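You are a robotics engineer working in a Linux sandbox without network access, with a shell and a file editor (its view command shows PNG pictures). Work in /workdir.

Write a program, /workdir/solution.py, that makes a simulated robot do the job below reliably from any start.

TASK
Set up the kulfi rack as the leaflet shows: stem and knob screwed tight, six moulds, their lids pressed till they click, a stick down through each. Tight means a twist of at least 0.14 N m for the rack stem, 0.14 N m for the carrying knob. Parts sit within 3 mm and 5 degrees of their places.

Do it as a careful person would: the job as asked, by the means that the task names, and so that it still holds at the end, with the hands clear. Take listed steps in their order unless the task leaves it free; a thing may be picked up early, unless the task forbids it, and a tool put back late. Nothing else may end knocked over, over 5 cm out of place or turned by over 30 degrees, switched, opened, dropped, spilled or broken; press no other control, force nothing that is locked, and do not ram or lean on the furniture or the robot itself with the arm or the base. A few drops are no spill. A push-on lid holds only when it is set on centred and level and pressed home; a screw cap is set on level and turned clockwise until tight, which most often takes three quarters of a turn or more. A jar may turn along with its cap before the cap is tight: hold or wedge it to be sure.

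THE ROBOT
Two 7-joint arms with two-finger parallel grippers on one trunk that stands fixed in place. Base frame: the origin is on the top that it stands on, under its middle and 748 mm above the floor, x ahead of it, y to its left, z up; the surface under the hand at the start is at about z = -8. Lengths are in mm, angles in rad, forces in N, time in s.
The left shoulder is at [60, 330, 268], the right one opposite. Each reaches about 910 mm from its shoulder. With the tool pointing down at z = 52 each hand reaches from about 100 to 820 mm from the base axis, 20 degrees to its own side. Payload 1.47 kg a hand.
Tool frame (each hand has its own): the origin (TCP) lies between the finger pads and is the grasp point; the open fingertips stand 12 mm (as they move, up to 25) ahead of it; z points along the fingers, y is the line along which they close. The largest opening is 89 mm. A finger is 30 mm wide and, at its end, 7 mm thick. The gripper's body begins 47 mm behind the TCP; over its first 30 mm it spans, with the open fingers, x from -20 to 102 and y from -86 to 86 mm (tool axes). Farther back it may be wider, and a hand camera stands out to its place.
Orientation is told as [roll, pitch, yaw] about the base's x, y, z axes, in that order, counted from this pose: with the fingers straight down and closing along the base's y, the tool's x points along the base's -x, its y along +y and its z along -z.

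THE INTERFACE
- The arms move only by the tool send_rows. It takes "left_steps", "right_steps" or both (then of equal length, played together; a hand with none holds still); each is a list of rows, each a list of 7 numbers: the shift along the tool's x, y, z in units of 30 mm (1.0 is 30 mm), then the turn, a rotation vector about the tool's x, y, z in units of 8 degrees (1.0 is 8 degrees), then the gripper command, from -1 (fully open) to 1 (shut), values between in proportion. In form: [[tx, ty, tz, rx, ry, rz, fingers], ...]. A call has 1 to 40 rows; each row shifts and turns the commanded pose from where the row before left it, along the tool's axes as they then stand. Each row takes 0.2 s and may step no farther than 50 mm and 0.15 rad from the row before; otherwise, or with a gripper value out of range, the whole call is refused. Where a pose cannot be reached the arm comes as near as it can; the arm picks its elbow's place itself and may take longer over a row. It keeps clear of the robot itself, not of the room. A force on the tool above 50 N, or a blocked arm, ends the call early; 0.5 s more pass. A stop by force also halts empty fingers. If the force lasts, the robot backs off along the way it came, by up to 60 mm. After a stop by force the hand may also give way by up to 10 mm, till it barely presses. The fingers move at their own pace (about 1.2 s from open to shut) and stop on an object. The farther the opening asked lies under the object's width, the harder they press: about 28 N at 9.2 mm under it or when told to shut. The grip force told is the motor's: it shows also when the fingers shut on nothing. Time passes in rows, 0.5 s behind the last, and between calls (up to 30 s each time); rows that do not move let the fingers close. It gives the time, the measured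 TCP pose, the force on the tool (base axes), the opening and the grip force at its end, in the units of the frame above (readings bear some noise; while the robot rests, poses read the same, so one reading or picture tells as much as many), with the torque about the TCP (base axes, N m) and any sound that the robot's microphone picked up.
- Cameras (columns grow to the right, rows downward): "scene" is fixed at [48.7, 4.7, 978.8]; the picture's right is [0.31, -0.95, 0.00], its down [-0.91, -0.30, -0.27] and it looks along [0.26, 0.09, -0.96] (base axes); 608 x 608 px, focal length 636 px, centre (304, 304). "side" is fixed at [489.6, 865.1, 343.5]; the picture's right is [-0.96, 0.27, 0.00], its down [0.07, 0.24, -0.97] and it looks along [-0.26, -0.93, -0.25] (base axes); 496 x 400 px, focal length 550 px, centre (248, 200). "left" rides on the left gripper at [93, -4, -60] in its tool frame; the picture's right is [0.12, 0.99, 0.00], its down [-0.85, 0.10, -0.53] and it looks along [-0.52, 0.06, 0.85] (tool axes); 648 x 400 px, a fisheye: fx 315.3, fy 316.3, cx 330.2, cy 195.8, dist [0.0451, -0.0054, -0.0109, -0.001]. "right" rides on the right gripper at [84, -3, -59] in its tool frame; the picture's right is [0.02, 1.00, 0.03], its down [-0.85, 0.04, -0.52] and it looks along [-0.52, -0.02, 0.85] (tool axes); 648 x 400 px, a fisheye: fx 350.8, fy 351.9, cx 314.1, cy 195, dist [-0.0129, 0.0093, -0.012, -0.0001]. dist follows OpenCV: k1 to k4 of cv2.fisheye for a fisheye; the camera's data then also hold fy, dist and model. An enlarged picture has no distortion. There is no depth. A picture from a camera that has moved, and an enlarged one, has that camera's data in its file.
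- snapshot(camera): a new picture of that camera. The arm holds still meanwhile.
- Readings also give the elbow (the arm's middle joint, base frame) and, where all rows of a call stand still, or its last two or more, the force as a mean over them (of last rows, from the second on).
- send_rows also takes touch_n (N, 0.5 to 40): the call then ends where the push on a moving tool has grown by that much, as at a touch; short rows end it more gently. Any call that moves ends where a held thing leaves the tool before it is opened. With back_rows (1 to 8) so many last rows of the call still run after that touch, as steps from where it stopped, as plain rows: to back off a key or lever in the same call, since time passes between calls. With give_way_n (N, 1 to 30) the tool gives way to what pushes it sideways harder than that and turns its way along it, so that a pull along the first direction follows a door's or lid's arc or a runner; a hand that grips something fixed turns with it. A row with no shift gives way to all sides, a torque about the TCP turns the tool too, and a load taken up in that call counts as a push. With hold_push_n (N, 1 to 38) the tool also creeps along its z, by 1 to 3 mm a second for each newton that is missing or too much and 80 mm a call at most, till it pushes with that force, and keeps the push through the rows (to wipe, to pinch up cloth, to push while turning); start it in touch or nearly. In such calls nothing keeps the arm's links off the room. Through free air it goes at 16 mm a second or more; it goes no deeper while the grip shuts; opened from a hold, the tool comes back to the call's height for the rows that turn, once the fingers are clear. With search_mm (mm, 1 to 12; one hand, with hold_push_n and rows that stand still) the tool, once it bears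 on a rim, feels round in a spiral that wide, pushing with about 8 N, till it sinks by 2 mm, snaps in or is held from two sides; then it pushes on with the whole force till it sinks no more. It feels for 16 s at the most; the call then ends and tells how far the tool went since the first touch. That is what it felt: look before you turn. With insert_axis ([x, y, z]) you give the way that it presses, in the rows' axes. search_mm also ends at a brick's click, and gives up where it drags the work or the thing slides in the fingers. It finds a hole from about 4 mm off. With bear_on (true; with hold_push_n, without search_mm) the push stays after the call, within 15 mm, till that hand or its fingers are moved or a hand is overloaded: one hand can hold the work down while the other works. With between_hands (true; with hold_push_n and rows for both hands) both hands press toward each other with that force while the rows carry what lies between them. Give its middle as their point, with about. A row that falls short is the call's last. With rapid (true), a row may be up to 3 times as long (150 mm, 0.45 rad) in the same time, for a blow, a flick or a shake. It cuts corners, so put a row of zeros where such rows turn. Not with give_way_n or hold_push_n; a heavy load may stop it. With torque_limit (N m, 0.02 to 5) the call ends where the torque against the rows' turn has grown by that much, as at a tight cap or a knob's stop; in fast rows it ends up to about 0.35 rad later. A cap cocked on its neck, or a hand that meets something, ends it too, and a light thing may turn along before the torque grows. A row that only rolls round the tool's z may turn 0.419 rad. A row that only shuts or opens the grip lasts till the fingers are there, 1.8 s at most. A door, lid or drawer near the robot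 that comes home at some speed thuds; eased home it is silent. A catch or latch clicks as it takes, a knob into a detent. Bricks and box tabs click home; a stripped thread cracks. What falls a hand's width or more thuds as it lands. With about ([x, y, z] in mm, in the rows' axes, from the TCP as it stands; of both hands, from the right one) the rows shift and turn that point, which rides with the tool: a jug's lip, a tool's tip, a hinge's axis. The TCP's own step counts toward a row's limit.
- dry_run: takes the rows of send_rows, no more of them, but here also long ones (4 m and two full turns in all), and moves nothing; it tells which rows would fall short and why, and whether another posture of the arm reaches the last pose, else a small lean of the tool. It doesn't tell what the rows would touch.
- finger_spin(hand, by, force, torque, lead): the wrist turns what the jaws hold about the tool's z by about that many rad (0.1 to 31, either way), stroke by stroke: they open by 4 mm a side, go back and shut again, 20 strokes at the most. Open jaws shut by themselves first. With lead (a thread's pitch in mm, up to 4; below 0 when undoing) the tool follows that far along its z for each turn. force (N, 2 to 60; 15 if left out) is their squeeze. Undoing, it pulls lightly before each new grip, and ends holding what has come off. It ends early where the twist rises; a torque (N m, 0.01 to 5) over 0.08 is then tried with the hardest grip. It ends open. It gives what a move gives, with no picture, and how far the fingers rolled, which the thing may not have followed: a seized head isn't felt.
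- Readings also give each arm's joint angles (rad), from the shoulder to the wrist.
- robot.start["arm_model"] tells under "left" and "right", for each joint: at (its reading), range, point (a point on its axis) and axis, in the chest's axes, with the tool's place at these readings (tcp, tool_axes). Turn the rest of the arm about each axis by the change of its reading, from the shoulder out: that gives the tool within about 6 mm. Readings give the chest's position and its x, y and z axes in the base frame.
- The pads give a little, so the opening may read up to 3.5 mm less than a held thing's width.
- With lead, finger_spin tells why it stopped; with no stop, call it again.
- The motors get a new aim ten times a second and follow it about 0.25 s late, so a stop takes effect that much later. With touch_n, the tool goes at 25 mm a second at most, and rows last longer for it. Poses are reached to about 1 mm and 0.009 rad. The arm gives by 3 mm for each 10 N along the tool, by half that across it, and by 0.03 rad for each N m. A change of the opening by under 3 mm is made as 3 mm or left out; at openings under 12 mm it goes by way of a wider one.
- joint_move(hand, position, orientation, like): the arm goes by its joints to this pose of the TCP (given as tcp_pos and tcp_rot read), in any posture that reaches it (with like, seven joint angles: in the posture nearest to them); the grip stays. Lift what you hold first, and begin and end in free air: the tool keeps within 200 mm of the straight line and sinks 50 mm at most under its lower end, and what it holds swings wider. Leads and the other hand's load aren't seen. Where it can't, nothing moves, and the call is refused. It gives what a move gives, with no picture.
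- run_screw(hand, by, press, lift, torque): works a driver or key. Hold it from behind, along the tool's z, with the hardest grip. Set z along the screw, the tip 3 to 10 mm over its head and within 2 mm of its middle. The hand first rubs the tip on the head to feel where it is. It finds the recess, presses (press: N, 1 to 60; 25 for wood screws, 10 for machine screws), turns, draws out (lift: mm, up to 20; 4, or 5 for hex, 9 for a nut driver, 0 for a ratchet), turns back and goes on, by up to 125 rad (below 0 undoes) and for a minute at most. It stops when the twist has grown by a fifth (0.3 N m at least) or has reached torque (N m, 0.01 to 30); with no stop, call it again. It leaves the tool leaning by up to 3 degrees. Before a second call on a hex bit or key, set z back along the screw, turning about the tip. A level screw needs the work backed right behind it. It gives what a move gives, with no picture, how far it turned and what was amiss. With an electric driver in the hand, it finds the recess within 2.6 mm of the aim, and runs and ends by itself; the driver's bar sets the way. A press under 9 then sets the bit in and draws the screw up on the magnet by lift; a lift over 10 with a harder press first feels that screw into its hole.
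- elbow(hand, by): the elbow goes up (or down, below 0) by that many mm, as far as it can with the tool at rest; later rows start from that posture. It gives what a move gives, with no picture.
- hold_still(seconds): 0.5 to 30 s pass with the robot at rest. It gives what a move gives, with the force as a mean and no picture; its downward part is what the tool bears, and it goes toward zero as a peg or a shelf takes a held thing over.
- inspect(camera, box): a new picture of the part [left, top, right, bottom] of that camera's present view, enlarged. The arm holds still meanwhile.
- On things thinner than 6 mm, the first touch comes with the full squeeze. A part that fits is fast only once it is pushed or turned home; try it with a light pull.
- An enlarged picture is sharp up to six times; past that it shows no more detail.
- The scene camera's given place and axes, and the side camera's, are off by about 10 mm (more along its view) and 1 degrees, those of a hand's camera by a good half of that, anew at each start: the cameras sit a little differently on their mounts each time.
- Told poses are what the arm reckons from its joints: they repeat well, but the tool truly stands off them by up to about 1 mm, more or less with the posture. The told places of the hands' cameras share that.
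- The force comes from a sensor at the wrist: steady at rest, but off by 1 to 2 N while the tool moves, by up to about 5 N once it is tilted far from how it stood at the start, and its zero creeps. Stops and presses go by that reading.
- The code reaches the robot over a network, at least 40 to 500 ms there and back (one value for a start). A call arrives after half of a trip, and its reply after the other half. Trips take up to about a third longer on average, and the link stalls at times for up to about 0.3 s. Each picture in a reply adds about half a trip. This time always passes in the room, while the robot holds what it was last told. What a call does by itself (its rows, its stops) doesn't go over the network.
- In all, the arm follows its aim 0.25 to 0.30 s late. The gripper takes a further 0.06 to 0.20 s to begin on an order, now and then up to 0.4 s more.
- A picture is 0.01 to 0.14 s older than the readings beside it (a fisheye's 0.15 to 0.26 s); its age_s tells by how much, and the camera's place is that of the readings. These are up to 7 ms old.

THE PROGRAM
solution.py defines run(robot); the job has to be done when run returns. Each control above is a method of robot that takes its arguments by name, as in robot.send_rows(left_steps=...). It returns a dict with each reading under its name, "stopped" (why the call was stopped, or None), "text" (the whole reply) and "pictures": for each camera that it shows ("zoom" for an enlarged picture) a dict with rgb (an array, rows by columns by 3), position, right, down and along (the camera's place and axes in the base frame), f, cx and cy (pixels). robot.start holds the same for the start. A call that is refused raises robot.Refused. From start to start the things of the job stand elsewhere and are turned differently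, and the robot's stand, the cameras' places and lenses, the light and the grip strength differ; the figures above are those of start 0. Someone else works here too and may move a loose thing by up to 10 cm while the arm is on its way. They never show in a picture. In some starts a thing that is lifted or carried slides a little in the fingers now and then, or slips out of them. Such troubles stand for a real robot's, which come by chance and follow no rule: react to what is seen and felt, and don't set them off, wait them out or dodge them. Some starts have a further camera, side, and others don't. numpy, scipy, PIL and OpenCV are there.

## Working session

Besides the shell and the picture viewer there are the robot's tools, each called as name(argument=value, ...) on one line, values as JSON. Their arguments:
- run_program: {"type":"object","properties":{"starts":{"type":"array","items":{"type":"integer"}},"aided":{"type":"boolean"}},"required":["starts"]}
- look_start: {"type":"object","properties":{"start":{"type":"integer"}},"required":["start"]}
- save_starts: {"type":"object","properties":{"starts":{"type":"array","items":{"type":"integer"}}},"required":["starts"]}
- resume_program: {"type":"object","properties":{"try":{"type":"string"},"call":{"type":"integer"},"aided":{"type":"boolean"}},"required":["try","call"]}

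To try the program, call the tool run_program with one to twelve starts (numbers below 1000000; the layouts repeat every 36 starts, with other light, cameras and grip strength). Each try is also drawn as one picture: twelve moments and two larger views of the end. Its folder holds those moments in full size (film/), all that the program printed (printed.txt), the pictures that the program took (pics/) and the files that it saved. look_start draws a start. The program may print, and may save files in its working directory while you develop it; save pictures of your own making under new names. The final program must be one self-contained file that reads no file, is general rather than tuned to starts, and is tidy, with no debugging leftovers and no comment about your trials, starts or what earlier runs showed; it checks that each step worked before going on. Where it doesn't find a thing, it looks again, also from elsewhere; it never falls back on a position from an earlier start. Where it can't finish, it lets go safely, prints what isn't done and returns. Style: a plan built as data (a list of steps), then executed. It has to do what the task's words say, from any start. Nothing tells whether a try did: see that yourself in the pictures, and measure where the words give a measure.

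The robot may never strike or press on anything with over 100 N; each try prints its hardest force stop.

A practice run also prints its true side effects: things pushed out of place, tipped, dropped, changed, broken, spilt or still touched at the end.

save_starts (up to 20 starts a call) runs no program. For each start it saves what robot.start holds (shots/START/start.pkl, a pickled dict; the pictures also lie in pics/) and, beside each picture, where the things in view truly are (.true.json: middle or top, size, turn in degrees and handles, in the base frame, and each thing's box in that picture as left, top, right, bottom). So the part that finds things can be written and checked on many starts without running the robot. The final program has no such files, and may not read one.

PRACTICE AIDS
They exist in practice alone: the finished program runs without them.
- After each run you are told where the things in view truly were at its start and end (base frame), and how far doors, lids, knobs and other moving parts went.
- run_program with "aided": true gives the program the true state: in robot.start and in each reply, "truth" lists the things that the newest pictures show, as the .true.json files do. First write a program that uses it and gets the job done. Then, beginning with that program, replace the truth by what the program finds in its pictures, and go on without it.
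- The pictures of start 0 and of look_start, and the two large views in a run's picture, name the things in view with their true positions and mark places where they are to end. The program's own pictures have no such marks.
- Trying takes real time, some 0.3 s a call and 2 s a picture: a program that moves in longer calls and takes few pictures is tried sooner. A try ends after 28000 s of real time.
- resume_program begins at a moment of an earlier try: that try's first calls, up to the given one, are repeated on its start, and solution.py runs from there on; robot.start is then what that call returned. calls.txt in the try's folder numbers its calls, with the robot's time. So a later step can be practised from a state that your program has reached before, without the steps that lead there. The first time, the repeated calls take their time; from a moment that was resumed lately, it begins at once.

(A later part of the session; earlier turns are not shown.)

```bash
cd /workdir; ls runs | grep 030; grep -v '^\s*$' runs/030_start148/printed.txt | cut -c1-200 | head -230
```

```text
030_start108
030_start109
030_start113
030_start116
030_start118
030_start122
030_start124
030_start127
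030_start131
030_start133
030_start143
030_start148
== [find the mat] call 1 sim 0 real 3 cpu 1
== [clear the left hand from the view] call 2 sim 5 real 7 cpu 2
== [clear the right hand from the view] call 3 sim 8 real 10 cpu 2
[0.8 0.8 0.9 0.9] [295.2  20.1   2.1] [ 0.   0.  38.9] 1.0706 [-2.6 -5.4 -2. ] [ 0.4  0.1 -0. ]
== [measure the rack with the left hand] call 20 sim 45 real 112 cpu 22
[0.8 0.8 0.8 0.8] [295.5  20.4   2.5] [-0.   0.  38.8] 1.0722 [-1.2  1.2  6.8] [ 0.6 -0.1  0.4]
== [measure the rack with the right hand] call 38 sim 89 real 208 cpu 34
survey [469.6 -65.5  22.5] None right ['stick block', 'stem block', 'lid', 'knob', 'mould', 'stem', 'stick']
   examine stick block [486.6  40.7  17.4] tilt 0.0 moved [ 0.2 -0.3 -0.2] share 0.31 False
   examine stick block [500.3  42.2  17.2] tilt 0.0 moved [ 0.3 -0.2 -0. ] share 0.22 False
   examine stick block [483.8  64.9  17.3] tilt 0.0 moved [ 0.2  0.4 -0.3] share 0.43 False
   examine stem block [499.8 -72.6  15.9] tilt 0.0 moved [ 0.2 -0.5 -0.6] share 0.89 True
   examine lid [ 495.6 -168.1   12.5] tilt 0.2 moved [0.2 0.1 0.7] share 0.76 True
   examine knob [423.3  42.6  19.8] tilt 0.6 moved [ 0.1  0.1 -0.4] share 0.96 True
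survey [ 494.1 -243.8   22.5] None right ['stick block', 'lid', 'mould', 'stick']
   examine lid [ 439.6 -267.8   11.8] tilt 0.0 moved [ 0.1 -0.6 -0.2] share 0.72 True
survey [ 325.7 -267.    22.5] None right ['stick block', 'lid', 'mould', 'stick']
   examine lid [ 276.5 -203.6   11.6] tilt 0.6 moved [ 0.2 -0.5 -0.2] share 0.80 True
   examine lid [ 352.7 -296.9   13.7] tilt 6.1 moved [-0.3  0.6  1.7] share 0.75 True
survey [ 167.2 -288.8   22.5] None right ['stick block', 'lid', 'mould', 'stick']
   examine lid [ 103.9 -173.5    3.7] tilt 0.1 moved [ 0.  -0.6  0.6] share 0.76 True
survey [ 142.6 -110.4   22.5] None right ['stick block', 'lid', 'mould', 'stick']
survey [301.2 -88.6  22.5] None right ['stick block', 'lid', 'mould', 'stick']
   examine lid [ 314.8 -116.8   11.6] tilt 0.2 moved [ 0.  -0.1  0. ] share 0.85 True
survey [445.1 112.8  22.5] None right ['stick block', 'mould', 'stick']
   examine stick block [477.5 115.4  17.9] tilt 0.1 moved [ 0.4 -0.2 -0.2] share 0.89 True
   examine mould [365.  222.8  45.9] tilt 0.3 moved [ 0.3 -0.2  0.1] share 0.90 True
survey [276.6  89.7  22.5] None right ['mould']
   examine mould [270.7 195.7  45.6] tilt 0.2 moved [ 0.1 -0.2  0.1] share 0.89 True
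survey [420.5 291.2  22.5] None right ['mould']
   examine mould [293.1 298.5  45.7] tilt 0.1 moved [ 0.1 -0.2  0. ] share 0.83 True
survey [252.1 268.   22.5] None right ['mould']
   examine mould [120.  151.6  37.7] tilt 0.1 moved [0.9 1.2 0.7] share 0.84 True
survey [ 93.6 246.2  22.5] None right ['mould']
survey [118.1  67.9  22.5] None right ['mould']
   examine mould [115.1  55.1  37.8] tilt 0.2 moved [ 0.2 -0.6  0.8] share 0.97 True
   fallen mould False [545.8 303.9  15. ] [1.  0.1 0.1] score 0.17 True
   fallen mould False [ -2.2 308.   14.9] [ 0. -1.  0.] score 0.13 True
   fallen mould False [  7.1 222.4  14.9] [-0.  1. -0.] score 0.11 True
   examine mould [  7.4 218.3  14.8] tilt 90.1 moved [ 0.  -4.   0.3] share 0.05 False
   examine mould [  0.3 215.9  15.2] tilt 89.2 moved [-0.1 -0.2  0.2] share 0.05 False
   examine mould [  7.4 218.3  14.8] tilt 90.1 moved [ 0.  -4.   0.3] share 0.05 False
   fallen mould False [ 126.6 -307.6   15.2] [-0.1  1.   0. ] score 0.10 True
   examine mould [ 130.1 -303.9   13.9] tilt 87.5 moved [ 2.5  3.6 -1.5] share 0.15 False
   examine mould [ 131.1 -303.3   15.3] tilt 87.8 moved [ 0.1  0.3 -0.1] share 0.19 False
   examine mould [ 130.1 -303.9   13.9] tilt 87.5 moved [ 2.5  3.6 -1.5] share 0.15 False
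   fallen mould False [473.3 232.2  24.2] [-1.  -0.1 -0. ] score 0.10 False
   fallen mould False [ 11.9 222.4  14.2] [-0.  1. -0.] score 0.10 True
   examine mould [ 11.7 218.1  14.1] tilt 91.4 moved [-0.4 -4.2  0.2] share 0.05 False
   examine mould [  2.2 215.5  14.4] tilt 90.8 moved [-0.  -0.4  0.1] share 0.05 False
   examine mould [ 11.7 218.1  14.1] tilt 91.4 moved [-0.4 -4.2  0.2] share 0.05 False
   fallen mould False [  5.7 222.5  14.9] [ 0.  1. -0.] score 0.09 True
   examine mould [  5.9 218.4  14.8] tilt 90.9 moved [-0.1 -4.1  0.3] share 0.05 False
   examine mould [  1.1 215.6  15.1] tilt 90.3 moved [ 0.1 -0.4  0.2] share 0.05 False
   examine mould [  5.9 218.4  14.8] tilt 90.9 moved [-0.1 -4.1  0.3] share 0.05 False
   fallen mould False [ 121.3 -219.4   14.5] [ 0.  -1.   0.1] score 0.09 True
   examine mould [ 120.3 -216.5   14.3] tilt 84.6 moved [-0.6  2.9  0. ] share 0.05 False
   examine mould [ 111.5 -216.8   14.6] tilt 83.7 moved [ 0.1  0.  -0.1] share 0.10 False
   examine mould [ 120.3 -216.5   14.3] tilt 84.6 moved [-0.6  2.9  0. ] share 0.05 False
survey [-37.  106.1  22.5] None left ['mould']
survey [  -6.4 -152.    22.5] None left ['mould']
survey [ 223.4 -477.3   22.5] None right ['mould']
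survey [ 461.8 -449.1   22.5] None right ['mould']
survey [ 667.3 -314.    22.5] None right ['mould']
survey [580.3 420.9  22.5] None left ['mould']
survey [348.9 504.3  22.5] None left ['mould']
survey [110.5 476.1  22.5] None left ['mould']
   fallen mould False [545.7 304.3  14.4] [1.  0.1 0.1] score 0.22 True
   fallen mould False [ 142.6 -568.8   17.2] [-1.  0.  0.] score 0.15 True
   examine mould [ 142.7 -569.    17.3] tilt 88.9 moved [ 0.  -0.1  0.1] share 0.03 False
   examine mould [ 146.3 -582.2   17.4] tilt 89.0 moved [0. 0. 0.] share 0.05 False
   examine mould [ 142.7 -569.    17.3] tilt 88.9 moved [ 0.  -0.1  0.1] share 0.03 False
   fallen mould False [ -3.  308.1  14.1] [ 0. -1.  0.] score 0.11 True
   fallen mould False [  5.6 222.4  15.1] [-0.  1. -0.] score 0.09 True
   examine mould [  6.1 218.   14.9] tilt 90.7 moved [-0.1 -4.4  0.2] share 0.05 False
   examine mould [  1.4 215.2  15.5] tilt 90.7 moved [ 0.  -0.6  0.2] share 0.05 False
   examine mould [  6.1 218.   14.9] tilt 90.7 moved [-0.1 -4.4  0.2] share 0.05 False
   fallen mould False [ 120.  -219.5   14.4] [ 0.  -1.   0.1] score 0.08 True
   examine mould [ 119.2 -216.8   14.2] tilt 84.5 moved [-0.6  2.7  0. ] share 0.07 False
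   examine mould [ 111.6 -217.    14.5] tilt 83.6 moved [ 0.1  0.1 -0. ] share 0.12 False
   examine mould [ 119.2 -216.8   14.2] tilt 84.5 moved [-0.6  2.7  0. ] share 0.07 False
   fallen mould False [ 122.6 -219.5   15.4] [ 0.  -1.   0.1] score 0.08 True
   examine mould [ 123.6 -216.7   15.1] tilt 84.2 moved [ 0.3  2.7 -0. ] share 0.07 False
   examine mould [ 112.6 -216.9   15.4] tilt 83.4 moved [ 0.5 -0.1  0.2] share 0.12 False
   examine mould [ 123.6 -216.7   15.1] tilt 84.2 moved [ 0.3  2.7 -0. ] share 0.07 False
   fallen mould False [ 767.4 -295.8   16.7] [-0.3  1.   0.1] score 0.08 True
   fallen mould False [  4.5 222.3  14.8] [ 0.  1. -0.] score 0.08 True
   examine mould [  4.7 218.1  14.6] tilt 90.2 moved [ 0.1 -4.2  0.2] share 0.05 False
   examine mould [ -3.2 216.3  14.4] tilt 88.8 moved [-0.1 -0.2  0.3] share 0.08 False
   examine mould [  4.7 218.1  14.6] tilt 90.2 moved [ 0.1 -4.2  0.2] share 0.05 False
survey [469.6 -65.5  22.5] None left ['mould']
survey [ 494.1 -243.8   22.5] None right ['mould']
survey [ 325.7 -267.    22.5] None right ['mould']
survey [ 167.2 -288.8   22.5] None right ['mould']
survey [ 142.6 -110.4   22.5] None right ['mould']
survey [301.2 -88.6  22.5] None right ['mould']
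survey [445.1 112.8  22.5] None right ['mould']
survey [276.6  89.7  22.5] None right ['mould']
survey [420.5 291.2  22.5] None right ['mould']
survey [252.1 268.   22.5] None right ['mould']
survey [ 93.6 246.2  22.5] None right ['mould']
survey [118.1  67.9  22.5] None right ['mould']
   fallen mould False [545.5 304.2  14.4] [1.  0.1 0.1] score 0.17 True
   fallen mould False [388.6 216.1  23.4] [1.  0.1 0. ] score 0.10 True
   examine mould [387.9 216.   23.3] tilt 89.3 moved [-0.7  0.6  0.1] share 0.15 False
   examine mould [387.9 221.4  23.3] tilt 88.0 moved [0.1 0.1 0. ] share 0.11 False
   examine mould [387.9 216.   23.3] tilt 89.3 moved [-0.7  0.6  0.1] share 0.15 False
   fallen mould False [475.4 212.1  23.2] [-1.  -0.1 -0. ] score 0.10 False
   fallen mould False [103.7 307.9  13.3] [ 0. -1.  0.] score 0.10 False
   fallen mould False [414.1  -7.   23. ] [1.  0.1 0. ] score 0.09 True
   examine mould [412.3  -5.6  23.1] tilt 87.6 moved [-1.8  1.8  0.2] share 0.16 False
   examine mould [414.1  -2.8  22.6] tilt 87.4 moved [2.1 0.3 0.1] share 0.18 False
   examine mould [412.3  -5.6  23.1] tilt 87.6 moved [-1.8  1.8  0.2] share 0.16 False
   fallen mould False [ -2.3 308.   14.8] [ 0. -1.  0.] score 0.09 True
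   fallen mould False [ -3.1 308.2  15.2] [ 0. -1.  0.] score 0.09 True
   fallen mould False [  96.3 -282.4   14.3] [1. 0. 0.] score 0.08 True
   fallen mould True [-52.6 289.4  40. ] [ 0.8 -0.  -0.7] score 0.10 True
  #260 REFUSED joint_move it found no way there; nothing moved
  #261 REFUSED joint_move it found no way there; nothing moved
  #262 REFUSED joint_move it found no way there; nothing moved
   examine mould [-54.3 286.1  38.6] tilt 131.7 moved [-2.  -5.2 -1.7] share 0.09 False
   examine mould [-44.7 282.4  39.8] tilt 133.3 moved [-1.1  0.1 -0.8] share 0.16 False
   examine mould [-54.3 286.1  38.6] tilt 131.7 moved [-2.  -5.2 -1.7] share 0.09 False
   fallen mould True [127.2 102.3  28. ] [ 1.   0.1 -0.3] score 0.10 True
   examine mould [127.3 100.1  28.1] tilt 106.0 moved [-0.1 -0.8  0.1] share 0.04 False
   examine mould [113.5 108.2  28.3] tilt 105.6 moved [-0.3  0.3 -0. ] share 0.08 False
   examine mould [127.3 100.1  28.1] tilt 106.0 moved [-0.1 -0.8  0.1] share 0.04 False
   fallen mould True [128.2  94.6  27.8] [ 1.   0.1 -0.3] score 0.09 True
   examine mould [128.1  95.3  27.8] tilt 106.6 moved [-0.  0. -0.] share 0.04 False
   examine mould [113.8 107.6  27.9] tilt 107.2 moved [-0.5  0.  -0.1] share 0.15 False
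   examine mould [128.1  95.3  27.8] tilt 106.6 moved [-0.  0. -0.] share 0.04 False
   fallen mould True [475.  209.8  54. ] [-1.  -0.1 -0. ] score 0.09 True
   examine mould [476.2 210.3  54.2] tilt 90.2 moved [1.1 0.8 0.2] share 0.06 False
   examine mould [482.3 211.1  51.9] tilt 90.4 moved [-0.   0.2 -0.4] share 0.21 False
   examine mould [476.2 210.3  54.2] tilt 90.2 moved [1.1 0.8 0.2] share 0.06 False
   fallen mould True [ 164.9 -226.4   27.2] [ 0.9  0.2 -0.3] score 0.09 True
   examine mould [ 164.9 -226.4   27.2] tilt 106.3 moved [0. 0. 0.] share 0.03 False
   examine mould [ 154.6 -237.5   27.5] tilt 106.7 moved [-0.5  0.3 -0. ] share 0.07 False
   examine mould [ 164.9 -226.4   27.2] tilt 106.3 moved [0. 0. 0.] share 0.03 False
   fallen mould True [475.5 212.5  25.8] [-1.  -0.1  0. ] score 0.09 False
   fallen mould True [ 158.  -166.5   26.3] [ 1.   0.1 -0.3] score 0.09 True
   examine mould [ 160.2 -165.9   26.3] tilt 106.6 moved [ 2.2  0.3 -0.2] share 0.06 False
   examine mould [ 147.3 -172.1   25.8] tilt 106.2 moved [ 0.  -0.3 -0.2] share 0.06 False
   examine mould [ 160.2 -165.9   26.3] tilt 106.6 moved [ 2.2  0.3 -0.2] share 0.06 False
   fallen mould True [138.5   0.2  26.3] [ 0.9  0.1 -0.3] score 0.08 True
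   examine mould [138.9   0.9  26.3] tilt 106.7 moved [0.4 0.9 0. ] share 0.06 False
   examine mould [126.9  -7.6  26.9] tilt 106.8 moved [-0.2  0.  -0.1] share 0.09 False
   examine mould [138.9   0.9  26.3] tilt 106.7 moved [0.4 0.9 0. ] share 0.06 False
== [find the parts] call 293 sim 709 real 2282 cpu 891
  pick left [499.8 -72.6 118.4] lean 0.00 open 42
   examine stem [500.5 -72.7  65.4] tilt 0.2 moved [ 0.9 -0.1 -1.1] share 0.82 True
   rack [295.1  20.2   2. ] [ 0.  0. 39.] share 0.83
   held foot [ 0.3 -0.2 -0.2] turn 0.2 share 0.81
   rests at 3.5 [0.4 0.  0.3]
   examine stem [296.   20.4 118.6] tilt 0.2 moved [1.1 0.2 3. ] share 0.86 True
== [set the stem on] call 314 sim 748 real 2319 cpu 896
   examine stem [296.   20.5 118.7] tilt 0.2 moved [1.  0.3 3.2] share 0.88 True
   stroke 5.4 z 170.5 twist 0.03 [-0.8  1.   2.4]
   stroke 5.4 z 169.5 twist 0.02 [-0.8  0.2  3.2]
   stroke 5.3 z 168.6 twist 0.03 [0.3 0.1 0.5]
  #334 t=804.9 send_rows ['stopped in row 14 (left hand): the torque grew by the amount asked; the commanded pose is now the measured one']
   stroke 5.5 z 167.9 twist -0.12 [ 0.7 -0.1  0.6]
  #338 t=813.7 send_rows ['stopped in row 8 (left hand): the torque grew by the amount asked; the commanded pose is now the measured one']
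   rack [296.1  20.2   1.9] [-0.   0.1 38.9] share 0.81
   examine stem [296.3  20.5 115.3] tilt 0.2 moved [ 0.   0.2 -0.2] share 0.87 True
== [screw the stem tight] call 343 sim 818 real 2435 cpu 899
  pick left [421.8  41.6  39.6] lean 0.13 open 53
   examine knob [423.7  42.   19.4] tilt 0.1 moved [ 0.3 -0.5 -0.4] share 0.92 True
   rack [296.   20.5   2.2] [ 0.   0.1 38.9] share 0.83
   held foot [-0.2  0.1 -0.1] turn 0.1 share 0.73
   host [ 0.3 -0.1 -0. ] share 0.76
   rests at 7.6 [0.5 0.5 0.6]
   examine knob [296.3  20.4 188. ] tilt 0.0 moved [-0.  -0.1  7.5] share 0.86 True
== [set the knob on] call 365 sim 858 real 2470 cpu 905
   examine knob [296.3  20.4 187.8] tilt 0.1 moved [-0.1 -0.1  7.3] share 0.87 True
   stroke 5.4 z 206.7 twist 0.02 [-0.6  0.5  2.5]
   stroke 5.3 z 206.4 twist 0.02 [0.9 0.6 2.8]
   stroke 5.3 z 205.1 twist 0.04 [0.  0.1 0.2]
   stroke 5.3 z 204.3 twist -0.00 [ 1.  -0.5  0. ]
   stroke 5.3 z 203.3 twist 0.01 [ 0.  -0.6  0.4]
   stroke 5.3 z 202.4 twist 0.00 [ 0.  -0.7  0. ]
   stroke 5.3 z 201.8 twist 0.02 [0.1 0.2 0.3]
  #401 t=964.5 send_rows ['stopped in row 13 (left hand): the torque grew by the amount asked; the commanded pose is now the measured one']
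   stroke 5.3 z 201.9 twist -0.13 [0.2 0.2 0.7]
  #405 t=972.9 send_rows ['stopped in row 8 (left hand): the torque grew by the amount asked; the commanded pose is now the measured one']
   rack [296.6  19.9   2.1] [-0.   0.1 38.4] share 0.76
   examine knob [297.   20.2 180.4] tilt 0.1 moved [ 0. -0. -0.] share 0.89 True
== [screw the knob tight] call 410 sim 978 real 2650 cpu 909
== [stand the rack firmly on the mat] call 410 sim 978 real 2650 cpu 909
   examine mould [345.1  63.3  55.8] tilt 0.5 moved [-5.1  0.8  5.7] share 0.15 False
  pick left [273.4 194.5  93.6] lean 0.26 open 62
   examine mould [270.6 195.1  45. ] tilt 0.1 moved [-0.1 -0.4 -0.6] share 0.95 True
   rack [296.7  19.9   2.6] [ 0.   0.  38.4] share 0.72
   held foot [ 0.3 -0.7 -0.3] turn 0.6 share 0.88
   rests at -0.3 [0.4 0.2 0.2]
   examine mould [350.8  61.9  50. ] tilt 0.3 moved [ 0.4 -0.3 -0.7] share 0.91 True
== [put mould 1 in] call 436 sim 1029 real 2698 cpu 915
   examine mould [289.8  84.4  55.4] tilt 0.6 moved [ 2.8 -2.9  4.6] share 0.20 False
  pick left [117.3  53.7  85.8] lean 0.26 open 62
   examine mould [114.8  54.7  37.2] tilt 0.1 moved [-0.1 -0.4 -0.6] share 0.90 True
   rack [296.7  19.9   2.7] [ 0.1 -0.1 38.4] share 0.73
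   held foot [-0.3  0.1 -0.3] turn 0.5 share 0.90
   rests at -0.3 [0.6 0.2 0.4]
   examine mould [287.1  87.7  50.3] tilt 0.2 moved [ 0.5  0.2 -0.7] share 0.90 True
== [put mould 2 in] call 463 sim 1080 real 2751 cpu 921
   examine mould [228.8  48.7  44.5] tilt 1.0 moved [-3.4  4.  -6.4] share 0.30 False
  pick left [365.6 219.9  93.9] lean 0.26 open 62
   examine mould [365.  222.7  45. ] tilt 0.1 moved [-0.1 -0.  -0.9] share 0.92 True
   rack [296.7  20.    2.2] [ 0.1  0.  38.4] share 0.71
   held foot [-0.1 -0.4 -0.3] turn 0.2 share 0.85
   rests at -0.3 [-0.1  0.   0.2]
   examine mould [232.4  45.   50.2] tilt 0.3 moved [-0.7 -0.2 -0.3] share 0.92 True
== [put mould 3 in] call 491 sim 1134 real 2806 cpu 926
   examine mould [239.1 -29.1  49.4] tilt 2.0 moved [-2.9 -5.2 -1. ] share 0.19 False
  pick left [120.9 149.   98.2] lean 0.26 open 62
   examine mould [119.8 151.4  37.1] tilt 0.1 moved [-0.1 -0.3 -0.6] share 0.95 True
   rack [296.2  19.8   2.5] [ 0.1  0.1 38.4] share 0.70
   held foot [ 0.2  0.3 -0.1] turn 0.0 share 0.85
   rests at -0.3 [-0.1 -0.1  0.1]
   examine mould [243.2 -22.2  50. ] tilt 0.3 moved [ 0.5  0.5 -0.7] share 0.97 True
== [put mould 4 in] call 517 sim 1179 real 2851 cpu 932
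   examine mould [309.2 -44.4  56. ] tilt 0.3 moved [2.8 3.5 5.4] share 0.22 False
  pick left [295.8 297.5  93.7] lean 0.26 open 62
   examine mould [293.5 298.3  45.3] tilt 0.0 moved [ 0.4 -0.3 -0.4] share 0.95 True
   rack [296.5  19.5   2.4] [ 0.   0.2 38.4] share 0.62
   held foot [ 0.2 -0.1  0.3] turn 0.1 share 0.87
   rests at -0.6 [-0.8  0.7  2.8]
   examine mould [306.  -48.5  50. ] tilt 0.3 moved [-0.5 -0.3 -0.6] share 0.92 True
== [put mould 5 in] call 544 sim 1227 real 2901 cpu 938
   examine mould [357.4  -7.2  53.9] tilt 1.2 moved [-2.2 -1.6  3.5] share 0.20 False
```

```bash
cd /workdir; cat src/a_geom.py src/b_view.py src/c_shapes.py
```

```text
import itertools
from dataclasses import dataclass, field, replace
from functools import lru_cache, partial

import cv2
import numpy as np
from scipy.spatial.transform import Rotation

# ---------------------------------------------------------------- geometry

EX, EY, EZ = np.eye(3)
TOOL_ZERO = np.diag([-1.0, 1.0, -1.0])
HANDS = ("left", "right")


def norm(v):
    return np.linalg.norm(v, axis=-1)


def unit(v):
    v = np.asarray(v, float)
    return v / np.maximum(norm(v), 1e-9)[..., None]


def wrap(angle):
    return (angle + np.pi) % (2 * np.pi) - np.pi


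def heading(angle):
    """Level unit vector(s) at an angle from x."""
    return np.stack([np.cos(angle), np.sin(angle), np.zeros_like(angle)], -1)


def angle_between(a, b):
    return float(np.arccos(np.clip(unit(a) @ unit(b), -1, 1)))


def frame(axes=np.eye(3), origin=(0, 0, 0)):
    pose = np.eye(4)
    pose[:3, :3], pose[:3, 3] = axes, origin
    return pose


def shift(vector):
    return frame(origin=vector)


def turn(rotvec):
    return frame(cv2.Rodrigues(np.array(rotvec, float))[0])


def nudge(x):
    """Pose(s) from three shifts and a rotation vector."""
    x = np.array(x, float)
    poses = np.tile(np.eye(4), (*x.shape[:-1], 1, 1))
    poses[..., :3, :3], poses[..., :3, 3] = Rotation.from_rotvec(x[..., 3:6]).as_matrix(), x[..., :3]
    return poses


def rotvec(pose):
    return Rotation.from_matrix(pose[..., :3, :3]).as_rotvec()


def roll_pitch_yaw(axes):
    yaw = np.arctan2(axes[1, 0], axes[0, 0])
    rest = turn(-EZ * yaw)[:3, :3] @ axes
    return np.arctan2(-rest[1, 2], rest[1, 1]), np.arctan2(-rest[2, 0], rest[0, 0]), yaw


def inverse(pose):
    return np.linalg.inv(pose)


def carry(pose, points):
    return np.asarray(points, float) @ pose[:3, :3].T + pose[:3, 3]


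def placed(poses, points):
    """Points, or the centres of balls, as they stand with each of some poses."""
    return np.swapaxes(poses[..., :3, :3] @ points[:, :3].T + poses[..., :3, 3:], -1, -2)


def onto(pose, goal):
    """The motion of least turn that lays a frame's origin and z on those of another."""
    hinge = unit(np.cross(pose[:3, 2], goal[:3, 2]))
    return shift(goal[:3, 3]) @ turn(hinge * angle_between(pose[:3, 2], goal[:3, 2])) @ shift(-pose[:3, 3])


def about(axes, x):
    """The motion that a nudge makes when it is given in a frame's axes."""
    return axes @ nudge(x) @ inverse(axes)


def sized(pose, scale):
    return pose @ np.diag([scale, scale, scale, 1.0])


# ---------------------------------------------------------------- pictures

class View:
    """A picture with its lens, its place in the base frame and the fingers that stand in it."""

    def __init__(self, picture, correction=np.eye(4), fingers=()):
        axes = np.array([picture["right"], picture["down"], picture["along"]], float).T
        self.told = frame(Rotation.from_matrix(axes).as_matrix(), picture["position"])
        self.pose, self.fingers = self.told @ correction, list(fingers)
        self.rgb = np.asarray(picture["rgb"], np.float32)
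        self.size = np.array(self.rgb.shape[1::-1])
        self.focal = np.array([picture["f"], picture.get("fy", picture["f"])], float)
        self.centre = np.array([picture["cx"], picture["cy"]], float) - 0.5
        self.fisheye = picture.get("model") == "fisheye"
        self.dist = np.array(picture.get("dist", np.zeros(4)), float)
        self.smooth = cv2.GaussianBlur(self.rgb, (0, 0), 1.0)
        self.heed, self.fields = np.ones(self.rgb.shape[:2], np.float32), {}

    @property
    def eye(self):
        return self.pose[:3, 3]

    def lens(self, local):
        """Pixels of points given in the camera's own frame."""
        if self.fisheye:
            radius = np.maximum(norm(local[..., :2]), 1e-9)
            angle = np.arctan2(radius, local[..., 2])
            bend = np.polyval([*self.dist[::-1], 1.0], np.minimum(angle, 1.3) ** 2)
            flat = local[..., :2] * (angle * bend / radius)[..., None]
        else:
            flat = local[..., :2] / np.maximum(local[..., 2:], 1e-3)
        return self.centre + self.focal * flat

    def project(self, points):
        return self.lens(carry(inverse(self.pose), points))

    def rays(self, pixels):
        flat = (np.asarray(pixels, float) - self.centre) / self.focal
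        depth = np.ones(flat.shape[:-1])
        if self.fisheye:
            angle = bent = np.maximum(norm(flat), 1e-9)
            for _ in range(6):
                angle = bent / np.polyval([*self.dist[::-1], 1.0], angle ** 2)
            depth = bent / np.tan(angle)
        return unit(np.concatenate([flat, depth[..., None]], -1)) @ self.pose[:3, :3].T

    def at_height(self, pixels, z):
        rays = self.rays(pixels)
        return self.eye + rays * ((z - self.eye[2]) / rays[..., 2])[..., None]

    def shows(self, pixels, border=4):
        return np.all((pixels >= border) & (pixels < self.size - border), -1)

    def sample(self, pixels, image=None):
        """Colours at an array of pixels shaped (rows, columns, 2)."""
        image = self.smooth if image is None else image
        pixels = np.clip(pixels, -50, 5000).astype(np.float32)
        return cv2.remap(image, pixels, None, cv2.INTER_LINEAR, borderMode=cv2.BORDER_REPLICATE)

    def disregard(self, points):
        """Leave the picture's rim and the outlines along some points out of its edges."""
        pixels, self.fields = self.project(points), {}
        heed = np.pad(np.ones_like(self.heed)[1:-1, 1:-1], 1)
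        heed[tuple(np.round(pixels[self.shows(pixels)]).astype(int).T[::-1])] = 0
        self.heed = cv2.erode(heed, np.ones((5, 5)))

    def edges(self, blur):
        """The edge field at some blur, less its mean round each pixel, so that grain and stripes count for nothing."""
        blur = max(0.7, round(2 * blur) / 2)
        if blur not in self.fields:
            edges = edge_field(self.smooth, blur, 1.5, self.heed)
            edges -= cv2.GaussianBlur(edges, (0, 0), 5 * blur)
            self.fields[blur] = np.pad(edges[1:-1, 1:-1], ((1,), (1,), (0,)))
        return self.fields[blur]

    def from_above(self, centre, span):
        """The picture as if the camera looked straight down, with a pixel to the mm at the centre's height."""
        steps = np.arange(-span, span + 1.0)
        pixels = self.project(centre + steps[:, None] * EX - steps[:, None, None] * EY)
        x, y, z = self.eye - centre
        flat = View({"rgb": self.sample(pixels, self.rgb) * self.shows(pixels, 0)[..., None],
                     "position": self.eye, "right": EX, "down": -EY, "along": -EZ,
                     "f": z, "cx": span + 0.5 + x, "cy": span + 0.5 - y})
        flat.heed = self.sample(pixels, self.heed)
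        return flat


def edge_field(image, blur, floor=2.5, heed=1.0):
    """Edge direction at each pixel as a doubled angle, fading out where edges are weak."""
    gx = cv2.Sobel(image, cv2.CV_32F, 1, 0, scale=1 / 8)
    gy = cv2.Sobel(image, cv2.CV_32F, 0, 1, scale=1 / 8)
    xx, yy, xy = (gx * gx).mean(2), (gy * gy).mean(2), (gx * gy).mean(2)
    energy = xx + yy
    level = cv2.dilate(energy, np.ones((3, 3))) + floor ** 2
    return cv2.GaussianBlur(np.dstack([xx - yy, 2 * xy]) * (heed / level)[..., None], (0, 0), blur)


def doubled(normals):
    return np.stack([normals[..., 0] ** 2 - normals[..., 1] ** 2, 2 * normals[..., 0] * normals[..., 1]], -1)


def trace(view, local, points, tangents):
    """Pixels and unit normals of model edges; local takes the model into the camera's frame."""
    pixels = view.lens(placed(local, points))
    way = unit(view.lens(placed(local, points + 0.1 * tangents)) - pixels)
    return pixels, np.stack([-way[..., 1], way[..., 0]], -1)


def slide_scores(edges, pixels, normals, reach):
    """How well an outline lies on an edge field, for each shift of up to reach pixels."""
    low = np.floor(pixels.min(0)).astype(int)
    spot = np.round(pixels - low).astype(int)
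    stamp = np.zeros((*(spot.max(0) + 1)[::-1], 2), np.float32)
    np.add.at(stamp, (spot[:, 1], spot[:, 0]), doubled(normals) / len(spot))
    window = cv2.warpAffine(edges, np.float32([[1, 0, reach - low[0]], [0, 1, reach - low[1]]]),
                            (stamp.shape[1] + 2 * reach, stamp.shape[0] + 2 * reach))
    return cv2.matchTemplate(window, stamp, cv2.TM_CCORR)


def best_slide(edges, pixels, normals, reach, zooms):
    """How each point of an outline moves when it is zoomed and shifted to lie best on an edge field."""
    growths = [(zoom - 1) * (pixels - pixels.mean(0)) for zoom in zooms]
    scores = np.array([slide_scores(edges, pixels + growth, normals, reach) for growth in growths])
    k, row, column = np.unravel_index(scores.argmax(), scores.shape)
    return growths[k] + (column - reach, row - reach)


def nearest_edges(view, pixels, normals, reach):
    """For each outline point, the offset along its normal to the likeliest edge, and a weight."""
    half = int(np.ceil(reach)) + 2
    steps = np.arange(-half, half + 1.0)
    line = pixels[:, None] + steps[:, None] * normals[:, None]
    side = 1.5 * np.stack([normals[:, 1], -normals[:, 0]], -1)[:, None]
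    before, middle, after = (view.sample(line + k * side) for k in (-1, 0, 1))
    mean = (before + middle + after) / 3
    across = norm(mean[:, 2:] - mean[:, :-2]) / 2
    askew = norm(after - before)[:, 2:-2] / 3
    left, peak, right = across[:, :-2], across[:, 1:-1], across[:, 2:]
    offsets = steps[2:-2] + np.clip(0.5 * (right - left) / np.maximum(2 * peak - left - right, 1e-6), -0.5, 0.5)
    is_edge = (peak >= left) & (peak > right) & (peak > 2.0) & (askew < 0.5 * peak)
    merit = is_edge * np.sqrt(peak) * np.exp(-2 * (offsets / reach) ** 2)
    pick = np.arange(len(pixels)), merit.argmax(1)
    return offsets[pick], is_edge[pick] * peak[pick] / (peak[pick] + 4.0)


def support(pixels, normals, met):
    """How well an outline is met all round: the geometric mean of the shares that are met on its four sides."""
    spokes = pixels - pixels.mean(0)
    axes = np.linalg.eigh(spokes.T @ spokes)[1]
    facing = np.abs(normals @ axes).argmax(1)
    sides = 2 * facing + ((spokes @ axes)[np.arange(len(facing)), facing] > 0)
    return float(np.prod((np.bincount(sides, met, 4) + 0.3) / (np.bincount(sides, None, 4) + 1)) ** 0.25)


def fit_edges(sights, spread, slide=0.0, zooms=(1,), start=0.0, reaches=(2.5, 1.8, 1.2, 0.8, 0.6, 0.6)):
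    """Fit parameters so that model edges lie on picture edges.

    A sight is (view, outline, local): outline(eye) gives the model's visible edge points and tangents,
    local(x) takes the model into the camera's frame. spread is each parameter's expected size, slide how
    far (mm) each outline is first searched for, in each of the zooms. Gives x and each sight's support.
    """
    spread = np.asarray(spread, float)
    x = np.zeros(len(spread)) + start
    shares = [0.0] * len(sights)
    for reach in ((None,) if slide else ()) + tuple(reaches):
        matches = []
        for index, (view, outline, local) in enumerate(sights):
            pose = local(x)
            points, tangents = outline(inverse(pose)[:3, 3])
            pixels, normals = trace(view, pose, points, tangents)
            seen = view.shows(pixels)
            if seen.sum() < 12:
                shares[index] = 0.0
                continue
            points, pixels, normals = points[seen], pixels[seen], normals[seen]
            per_mm = view.focal[0] / norm(carry(pose, points.mean(0)))
            if reach is None:
                edges = edge_field(view.smooth, max(1.0, 0.5 * per_mm))
                offsets = np.sum(normals * best_slide(edges, pixels, normals, int(slide * per_mm) + 1, zooms), 1)
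                weights, tolerance = np.ones(len(points)), 3.0 * slide * per_mm
            else:
                offsets, weights = nearest_edges(view, pixels, normals, max(2.0, reach * per_mm))
                tolerance = max(0.5, 0.3 * reach * per_mm)
                shares[index] = support(pixels, normals, (weights > 0) & (np.abs(offsets) < max(0.8, 0.35 * per_mm)))
            matches.append((view, local, points, pixels + offsets[:, None] * normals, normals, weights,
                            np.full(len(points), tolerance)))
        if not matches:
            break

        def misses(values):
            return np.concatenate([np.sum((view.lens(carry(local(values), points)) - goals) * normals, 1)
                                   for view, local, points, goals, normals, _, _ in matches])

        weights, tolerance = (np.concatenate([match[k] for match in matches]) for k in (5, 6))
        miss = misses(x)
        slopes = np.array([(misses(x + 1e-3 * step) - miss) / 1e-3 for step in np.diag(spread)]).T
        change = np.zeros(len(x))
        for _ in range(6):
            trust = weights / (1 + ((miss + slopes @ change) / tolerance) ** 2) / 9.0
            change = -np.linalg.solve(slopes.T @ (slopes * trust[:, None]) + np.eye(len(x)),
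                                      slopes.T @ (miss * trust) + x / spread)
        x = x + change * spread
    return x, shares


# ---------------------------------------------------------------- the kit
# Sizes are in mm for a kit of scale 1; the scale is measured on the rack.

class Solid:
    """A box, or a cylinder about its z, given by its middle and half sizes."""

    def __init__(self, pose, half, cylinder=False):
        self.middle, self.into = pose[:3, 3], inverse(pose)
        self.half, self.cylinder = np.array(half, float), cylinder

    def distance(self, points):
        local = np.abs(carry(self.into, points))
        if self.cylinder:
            gap = np.stack([norm(local[..., :2]), local[..., 2]], -1) - self.half[1:]
        else:
            gap = local - self.half
        return norm(np.maximum(gap, 0)) + np.minimum(gap.max(-1), 0)


def post(pose, radius, low, high):
    return Solid(pose @ shift(EZ * (low + high) / 2), (radius, radius, (high - low) / 2), cylinder=True)


def box(pose, low, high):
    return Solid(pose @ shift(np.add(low, high) / 2), np.subtract(high, low) / 2)


def circle(radius, z):
    angles = np.linspace(0, 2 * np.pi, int(np.clip(2.5 * radius, 24, 120)), endpoint=False)
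    return radius * heading(angles) + z * EZ, heading(angles + np.pi / 2)


def line(begin, end, spacing=3.0):
    count = max(2, int(norm(np.subtract(end, begin)) / spacing))
    return np.linspace(begin, end, 2 * count + 1)[1::2], np.tile(unit(np.subtract(end, begin)), (count, 1))


def joined(curves):
    return tuple(np.concatenate(column) for column in zip(*curves))


# The least and the most of each material's tint (green to purple) and warmth (blue to red), as log ratios.
STEEL = (-0.24, -0.5), (0.15, 0.7)
PINK = (0.08, -0.2), (2.0, 1.5)
WOOD = (-0.45, 0.25), (0.3, 2.0)
BAMBOO = (-0.45, 0.25), (0.6, 2.0)
SIGHT_STEPS = np.array([1, 2, 4, 7, 11, 16, 22, 30, 40, 52, 66, 82, 100, 125, 155])[:, None, None]


@dataclass(frozen=True)
class Hold:
    """A place on a part's axis at which the fingers take it."""
    height: float
    width: float
    depth: float        # how far the fingertips reach past that place


@dataclass(frozen=True)
class Shape:
    """A round part, told by (radius, height) pairs above its foot."""
    profile: tuple      # its outside, from foot to top
    marks: tuple        # circles within its end faces
    bulk: tuple         # (radius, low, high) of cylinders that contain it
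    colour: tuple
    tilts: tuple        # at which it can be left on level ground, the handiest first
    holds: tuple        # where it can be gripped, the usual place first
    reversible: bool = False

    @property
    def height(self):
        return self.profile[-1][1]

    @property
    def radius(self):
        return max(radius for radius, _ in self.profile)

    def hides(self, points, eye):
        probes = points + SIGHT_STEPS * unit(eye - points)
        radii, heights = np.array(self.profile).T
        return (norm(probes[..., :2]) < np.interp(probes[..., 2], heights, radii, 0, 0) - 0.05).any(0)

    def outline(self, eye):
        ways = unit(np.diff([(0, 0), *self.profile, (0, self.height)], axis=0))
        curves = [circle(*corner) for corner, bend in zip(self.profile, norm(np.diff(ways, axis=0))) if bend > 0.4]
        for (r0, z0), (r1, z1) in zip(self.profile, self.profile[1:]):
            if z1 - z0 < 5:
                continue
            graze = (r0 + (r1 - r0) * (eye[2] - z0) / (z1 - z0)) / max(norm(eye[:2]), 1e-6)
            for side in (-1, 1) if abs(graze) < 1 else ():
                out = heading(np.arctan2(eye[1], eye[0]) + side * np.arccos(graze))
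                curves.append(line(r0 * out + z0 * EZ, r1 * out + z1 * EZ))
        points, tangents = joined(curves)
        seen = ~self.hides(points, eye)
        facing = [circle(r, z) for r, z in self.marks if (eye[2] > z + 10 if z > self.height / 2 else eye[2] < -10)]
        return joined([(points[seen], tangents[seen])] + facing)

    def solids(self, pose, scale):
        return [post(pose, *(scale * np.array(piece))) for piece in self.bulk]

    def hull(self):
        return np.concatenate([circle(radius, z)[0][::4] for radius, low, high in self.bulk
                               for z in np.linspace(low, high, int((high - low) / 25) + 2)])

    def rest(self, tilt, scale=1.0):
        """Its pose on level ground, with its middle over the origin and its top toward x."""
        lowest = min(z * np.cos(tilt) - radius * np.sin(tilt) for radius, z in self.profile)
        return shift(-scale * np.array([self.height / 2 * np.sin(tilt), 0, lowest])) @ turn(EY * tilt)

    def stands(self):
        """The poses in which it may stand on the ground."""
        return [np.eye(4)] if 0 in self.tilts else []

    def falls(self, leaning):
        """The poses in which it may lie on the ground after a fall, or lean on something."""
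        step = (15 if leaning else 12) / max(self.height, 2 * self.radius)
        tilts = np.arange(0.5, np.pi / 2 if self.reversible else 2.7, step) if leaning else self.tilts
        return [turn(EZ * yaw) @ self.rest(tilt) for tilt in tilts
                for yaw in np.linspace(0, 2 * np.pi, 1 + int(2 * np.pi * np.sin(tilt) / step), endpoint=False)]


@dataclass(frozen=True)
class Block:
    """A wooden block in whose holes parts of one kind stand."""
    half: tuple
    height: float
    content: str
    holes: tuple
    colour: tuple = WOOD

    def outline(self, eye):
        corners = np.array([(1, 1), (-1, 1), (-1, -1), (1, -1), (1, 1)]) * self.half
        return joined([line((*a, z), (*b, z)) for a, b in zip(corners, corners[1:]) for z in (0, self.height)
                       if z or (eye[:2] - a) @ unit(a + b) > 40])

    def solids(self, pose, scale):
        x, y = scale * np.array(self.half)
        return [box(pose, (-x, -y, 0), (x, y, scale * self.height))]

    def stands(self):
        return [turn(EZ * yaw) for yaw in np.linspace(-np.pi / 4, np.pi / 4, int(0.45 * self.half[1]))]


SHAPES = {
    "stick block": Block((22.8, 136), 27.5, "stick", (-115, -69, -23, 23, 69, 115)),
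    "stem block": Block((30, 30), 25.5, "stem", (0,)),
    "lid": Shape(((17, 0), (19.4, 6.9), (23.5, 7), (23.5, 16), (22.5, 17)), ((5, 17), (2.9, 14), (2.9, 0)),
                 ((19.4, 0, 7), (23.5, 7, 17)), PINK, (0, 1.3, np.pi / 2, np.pi), (Hold(12, 47, 4.5),)),
    "knob": Shape(((12, 0), (12, 16), (18, 16.1), (18, 28), (13, 33)), (),
                  ((12, 0, 16), (18, 16, 33)), WOOD, (0, 1.21, np.pi / 2, np.pi), (Hold(22, 36, 10),)),
    "mould": Shape(((16, 0.7), (22.5, 70), (22.5, 80)), ((20.1, 80),), ((18.5, 0, 24), (20.5, 24, 48), (22.5, 48, 80)),
                   STEEL, (0, 1.485, np.pi), (Hold(75, 45, 12), Hold(24, 39, 12), Hold(3, 36, 10))),
    "stem": Shape(((9, 0), (9, 85), (13.1, 85.1), (13.1, 100), (3, 100.1), (3, 111), (2, 112)), (),
                  ((9, 0, 85), (13, 85, 100), (3, 100, 112)), STEEL, (1.523, 0),
                  (Hold(92.5, 26, 12), Hold(55, 18, 8), Hold(15, 18, 8))),
    "stick": Shape(((1.3, 0), (2.3, 3), (2.3, 127), (1.3, 130)), (), ((2.5, 0, 130),), BAMBOO, (np.pi / 2,),
                   (Hold(119, 4.6, 11), Hold(65, 4.6, 8), Hold(11, 4.6, 8)), reversible=True),
}
COUNTS = {"stick block": 1, "stem block": 1, "lid": 6, "knob": 1, "mould": 6, "stem": 1, "stick": 6}
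SEATS = [turn(EZ * k * np.pi / 3) @ shift((64, 0, 0)) for k in range(6)]
PLATE_RADIUS, PLATE_TOP = 90, 5
RING_OUTER, RING_INNER, RING_TOP = 24, 21.3, 43
HUB = Shape(((11, 5), (11, 50), (3, 50.1), (3, 63), (2, 64)), (), ((11, 0, 50), (3, 50, 64)), STEEL, (), ())
FOOT_HEIGHT = {"stem": 50, "knob": 150, "mould": 5, "lid": 78, "stick": 8}
MAT_THICKNESS, HOLE_FLOOR = 8, 4


@dataclass(eq=False)
class Part:
    """A loose part or a block; its pose is that of its foot, with z along its axis."""
    kind: str
    pose: np.ndarray
    scale: float
    taken_at: int = 0   # which of its shape's holds is used

    @property
    def shape(self):
        return SHAPES[self.kind]

    @property
    def hold(self):
        return self.shape.holds[self.taken_at]

    @property
    def tilt(self):
        return angle_between(self.pose[:3, 2], EZ)

    @property
    def lying(self):
        return 1 < self.tilt < np.pi - 1

    @property
    def middle(self):
        return self.on_axis(self.shape.height / 2)

    @property
    def top(self):
        return self.on_axis(self.shape.height)

    @property
    def width(self):
        return self.hold.width * self.scale

    def on_axis(self, height):
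        return carry(self.pose, EZ * height * self.scale)

    def grip(self, lean):
        """The pose, in the part's frame, of a tool that holds it and leans from its axis toward the camera's side."""
        reach = fingertip(self.width) - self.hold.depth
        pose = shift(EZ * self.hold.height * self.scale) @ turn(EY * lean) @ turn(EX * np.pi) @ shift(-EZ * reach)
        return kept_above(pose, self.width, 4.5) if np.cos(lean) > 0 else pose

    def moved(self, motion):
        return replace(self, pose=motion @ self.pose)

    def reversed(self):
        return replace(self, pose=self.pose @ shift(EZ * self.shape.height * self.scale) @ turn(EX * np.pi))

    def outline(self, eye):
        return self.shape.outline(eye)

    def solids(self):
        return self.shape.solids(self.pose, self.scale)

    def hull(self):
        return carry(sized(self.pose, self.scale), self.shape.hull())

    def contents(self):
        """The parts that stand in it, if it is a full block."""
        return [Part(self.shape.content, self.pose @ shift(self.scale * np.array([0, y, HOLE_FLOOR])), self.scale)
                for y in (self.shape.holes if isinstance(self.shape, Block) else ())]


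@dataclass(eq=False)
class Rack:
    """The rack and the (kind, seat) pairs that are fitted to it; stem and knob have no seat."""
    pose: np.ndarray
    scale: float
    fitted: list = field(default_factory=list)

    @property
    def top(self):
        """The middle of the rings' tops."""
        return carry(self.pose, EZ * RING_TOP * self.scale)

    def moved(self, motion):
        return replace(self, pose=motion @ self.pose)

    def turnings(self):
        """The rack turned in each of the ways that leave its rings where they are."""
        return [replace(self, pose=self.pose @ frame(seat[:3, :3])) for seat in SEATS]

    @staticmethod
    def place(kind, seat):
        return (np.eye(4) if seat is None else SEATS[seat]) @ shift(EZ * FOOT_HEIGHT[kind])

    def member(self, kind, seat):
        """A part where it belongs."""
        place = self.place(kind, seat)
        return Part(kind, self.pose @ frame(place[:3, :3], place[:3, 3] * self.scale), self.scale)

    def outline(self, eye):
        members = [(HUB, np.eye(4))] + [(SHAPES[kind], self.place(kind, seat))
                                        for kind, seat in self.fitted if kind != "stick"]
        pieces = [(np.eye(4), circle(PLATE_RADIUS, PLATE_TOP))]
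        pieces += [(seat, circle(radius, RING_TOP)) for seat in SEATS for radius in (RING_OUTER, RING_INNER)]
        pieces += [(place, shape.outline(carry(inverse(place), eye))) for shape, place in members]
        points, tangents, owners = joined([(carry(place, p), t @ place[:3, :3].T, np.full(len(p), id(place)))
                                           for place, (p, t) in pieces])
        seen = np.ones(len(points), bool)
        for shape, place in members:
            others, into = seen & (owners != id(place)), inverse(place)
            seen[others] = ~shape.hides(carry(into, points[others]), carry(into, eye))
        return points[seen], tangents[seen]

    def solids(self):
        solids = [post(self.pose, PLATE_RADIUS * self.scale, 0, RING_TOP * self.scale)]
        solids += HUB.solids(self.pose, self.scale)
        for kind, seat in self.fitted:
            solids += self.member(kind, seat).solids()
        return solids
```

```bash
cd /workdir; grep -v '^\s*$' runs/030_start148/printed.txt | cut -c1-200 | sed -n 230,290p
```

```text
   examine mould [357.4  -7.2  53.9] tilt 1.2 moved [-2.2 -1.6  3.5] share 0.20 False
survey [465.6 -55.9  22.5] None left ['mould']
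survey [ 486.7 -234.6   22.5] None left ['mould']
survey [ 317.9 -254.6   22.5] None left ['mould']
survey [ 159.  -273.4   22.5] None left ['mould']
survey [137.8 -94.7  22.5] None left ['mould']
survey [296.7 -75.9  22.5] None left ['mould']
survey [444.4 122.9  22.5] None left ['mould']
survey [275.6 102.9  22.5] None left ['mould']
survey [423.2 301.6  22.5] None left ['mould']
survey [254.4 281.6  22.5] None left ['mould']
  #578 REFUSED joint_move it found no way there; nothing moved
  #579 REFUSED joint_move it found no way there; nothing moved
  #580 REFUSED joint_move it found no way there; nothing moved
survey [ 95.5 262.8  22.5] None left ['mould']
survey [116.7  84.1  22.5] None left ['mould']
   fallen mould False [546.  304.5  14.4] [1.  0.1 0.1] score 0.21 True
   examine mould [545.6 304.1  13.9] tilt 84.7 moved [-0.4 -0.1 -0.8] share 0.85 True
   fallen mould False [477.1 207.3  22.6] [-1.  -0.1  0. ] score 0.12 False
   fallen mould False [106.6 307.4  15.1] [ 0. -1.  0.] score 0.10 False
   fallen mould False [123.9 307.4  19.7] [ 0. -1. -0.] score 0.09 True
   fallen mould False [ 126.9 -342.4   12. ] [-0.  -1.   0.1] score 0.09 True
   fallen mould False [521.8 320.1  23. ] [ 0.2 -1.   0.1] score 0.08 False
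   fallen mould False [452.7 225.2  26.1] [-0.1  1.   0. ] score 0.08 False
   fallen mould False [ 127.2 -295.7   13.6] [-0.1 -1.   0.1] score 0.08 True
  aside left [525.3 302.1  23.8] lean 1.80 open 49
   examine mould [546.8 304.5  13. ] tilt 83.7 moved [ 0.8  0.1 -0.8] share 0.86 True
survey [360.5 324.7  22.5] None left ['mould']
survey [360.5 324.7  22.5] 0.0 left ['mould']
survey [360.5 324.7  22.5] 1.5707963267948966 left ['mould']
survey [360.5 324.7  22.5] 3.141592653589793 left ['mould']
survey [360.5 324.7  22.5] 4.71238898038469 left ['mould']
   fallen mould False [361.6 325.   22.2] [-0.9 -0.3  0.1] score 0.25 True
   examine mould [361.6 325.5  21.7] tilt 85.1 moved [-0.   0.4 -0.5] share 0.76 True
   fallen mould False [359.2 333.4  22.2] [-0.9 -0.3  0.1] score 0.12 False
  pick right [321.8 310.3  35.1] lean 1.00 open 62
   examine mould [361.7 325.   23.2] tilt 85.2 moved [0.1 0.  0.9] share 0.96 True
   rack [297.   19.7   3.1] [-0.1  0.  38. ] share 0.51
   held foot [-0.1  0.5  1.7] turn 1.2 share 0.94
   rests at -0.1 [-2.2  0.4  0.8]
   examine mould [360.7  -6.4  50.9] tilt 0.1 moved [ 0.2 -0.4 -0.5] share 0.93 True
== [put mould 6 in] call 654 sim 1493 real 3210 cpu 1072
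  pick right [ 316.2 -118.6   33.3] lean 0.13 open 64
   examine lid [ 315.5 -117.5   12. ] tilt 0.1 moved [ 0.7 -0.7  0.4] share 0.84 True
   rack [297.1  20.2   3.1] [-0.   0.1 37.9] share 0.51
   held foot [-0.9  0.   0.3] turn 0.3 share 0.67
   host [ 0.  -0.3 -0. ] share 0.78
   rests at 1.1 [-0.4  0.   0.9]
  #673 t=1535.8 send_rows ['heard: snap']
   examine lid [351.  63.  96.] tilt 0.2 moved [-0.4  0.5  0.3] share 0.81 True
== [set lid 1 on] call 678 sim 1542 real 3270 cpu 1080
== [click lid 1 home] call 678 sim 1542 real 3270 cpu 1080
  pick right [ 278.8 -202.6   33.3] lean 0.13 open 64
   examine lid [ 277.2 -203.9   12. ] tilt 0.1 moved [ 0.6 -0.3  0.4] share 0.82 True
   rack [296.7  20.5   3.2] [-0.   0.1 38.2] share 0.51
   held foot [0.2 0.7 0.4] turn 0.2 share 0.72
   host [ 0.3  0.1 -0.2] share 0.78
   rests at 1.1 [-0.4 -0.2  0.7]
  #697 t=1582.3 send_rows ['heard: snap']
   examine lid [287.1  88.9  96. ] tilt 0.1 moved [-0.   0.4  0.2] share 0.83 True
== [set lid 2 on] call 702 sim 1589 real 3329 cpu 1087
```

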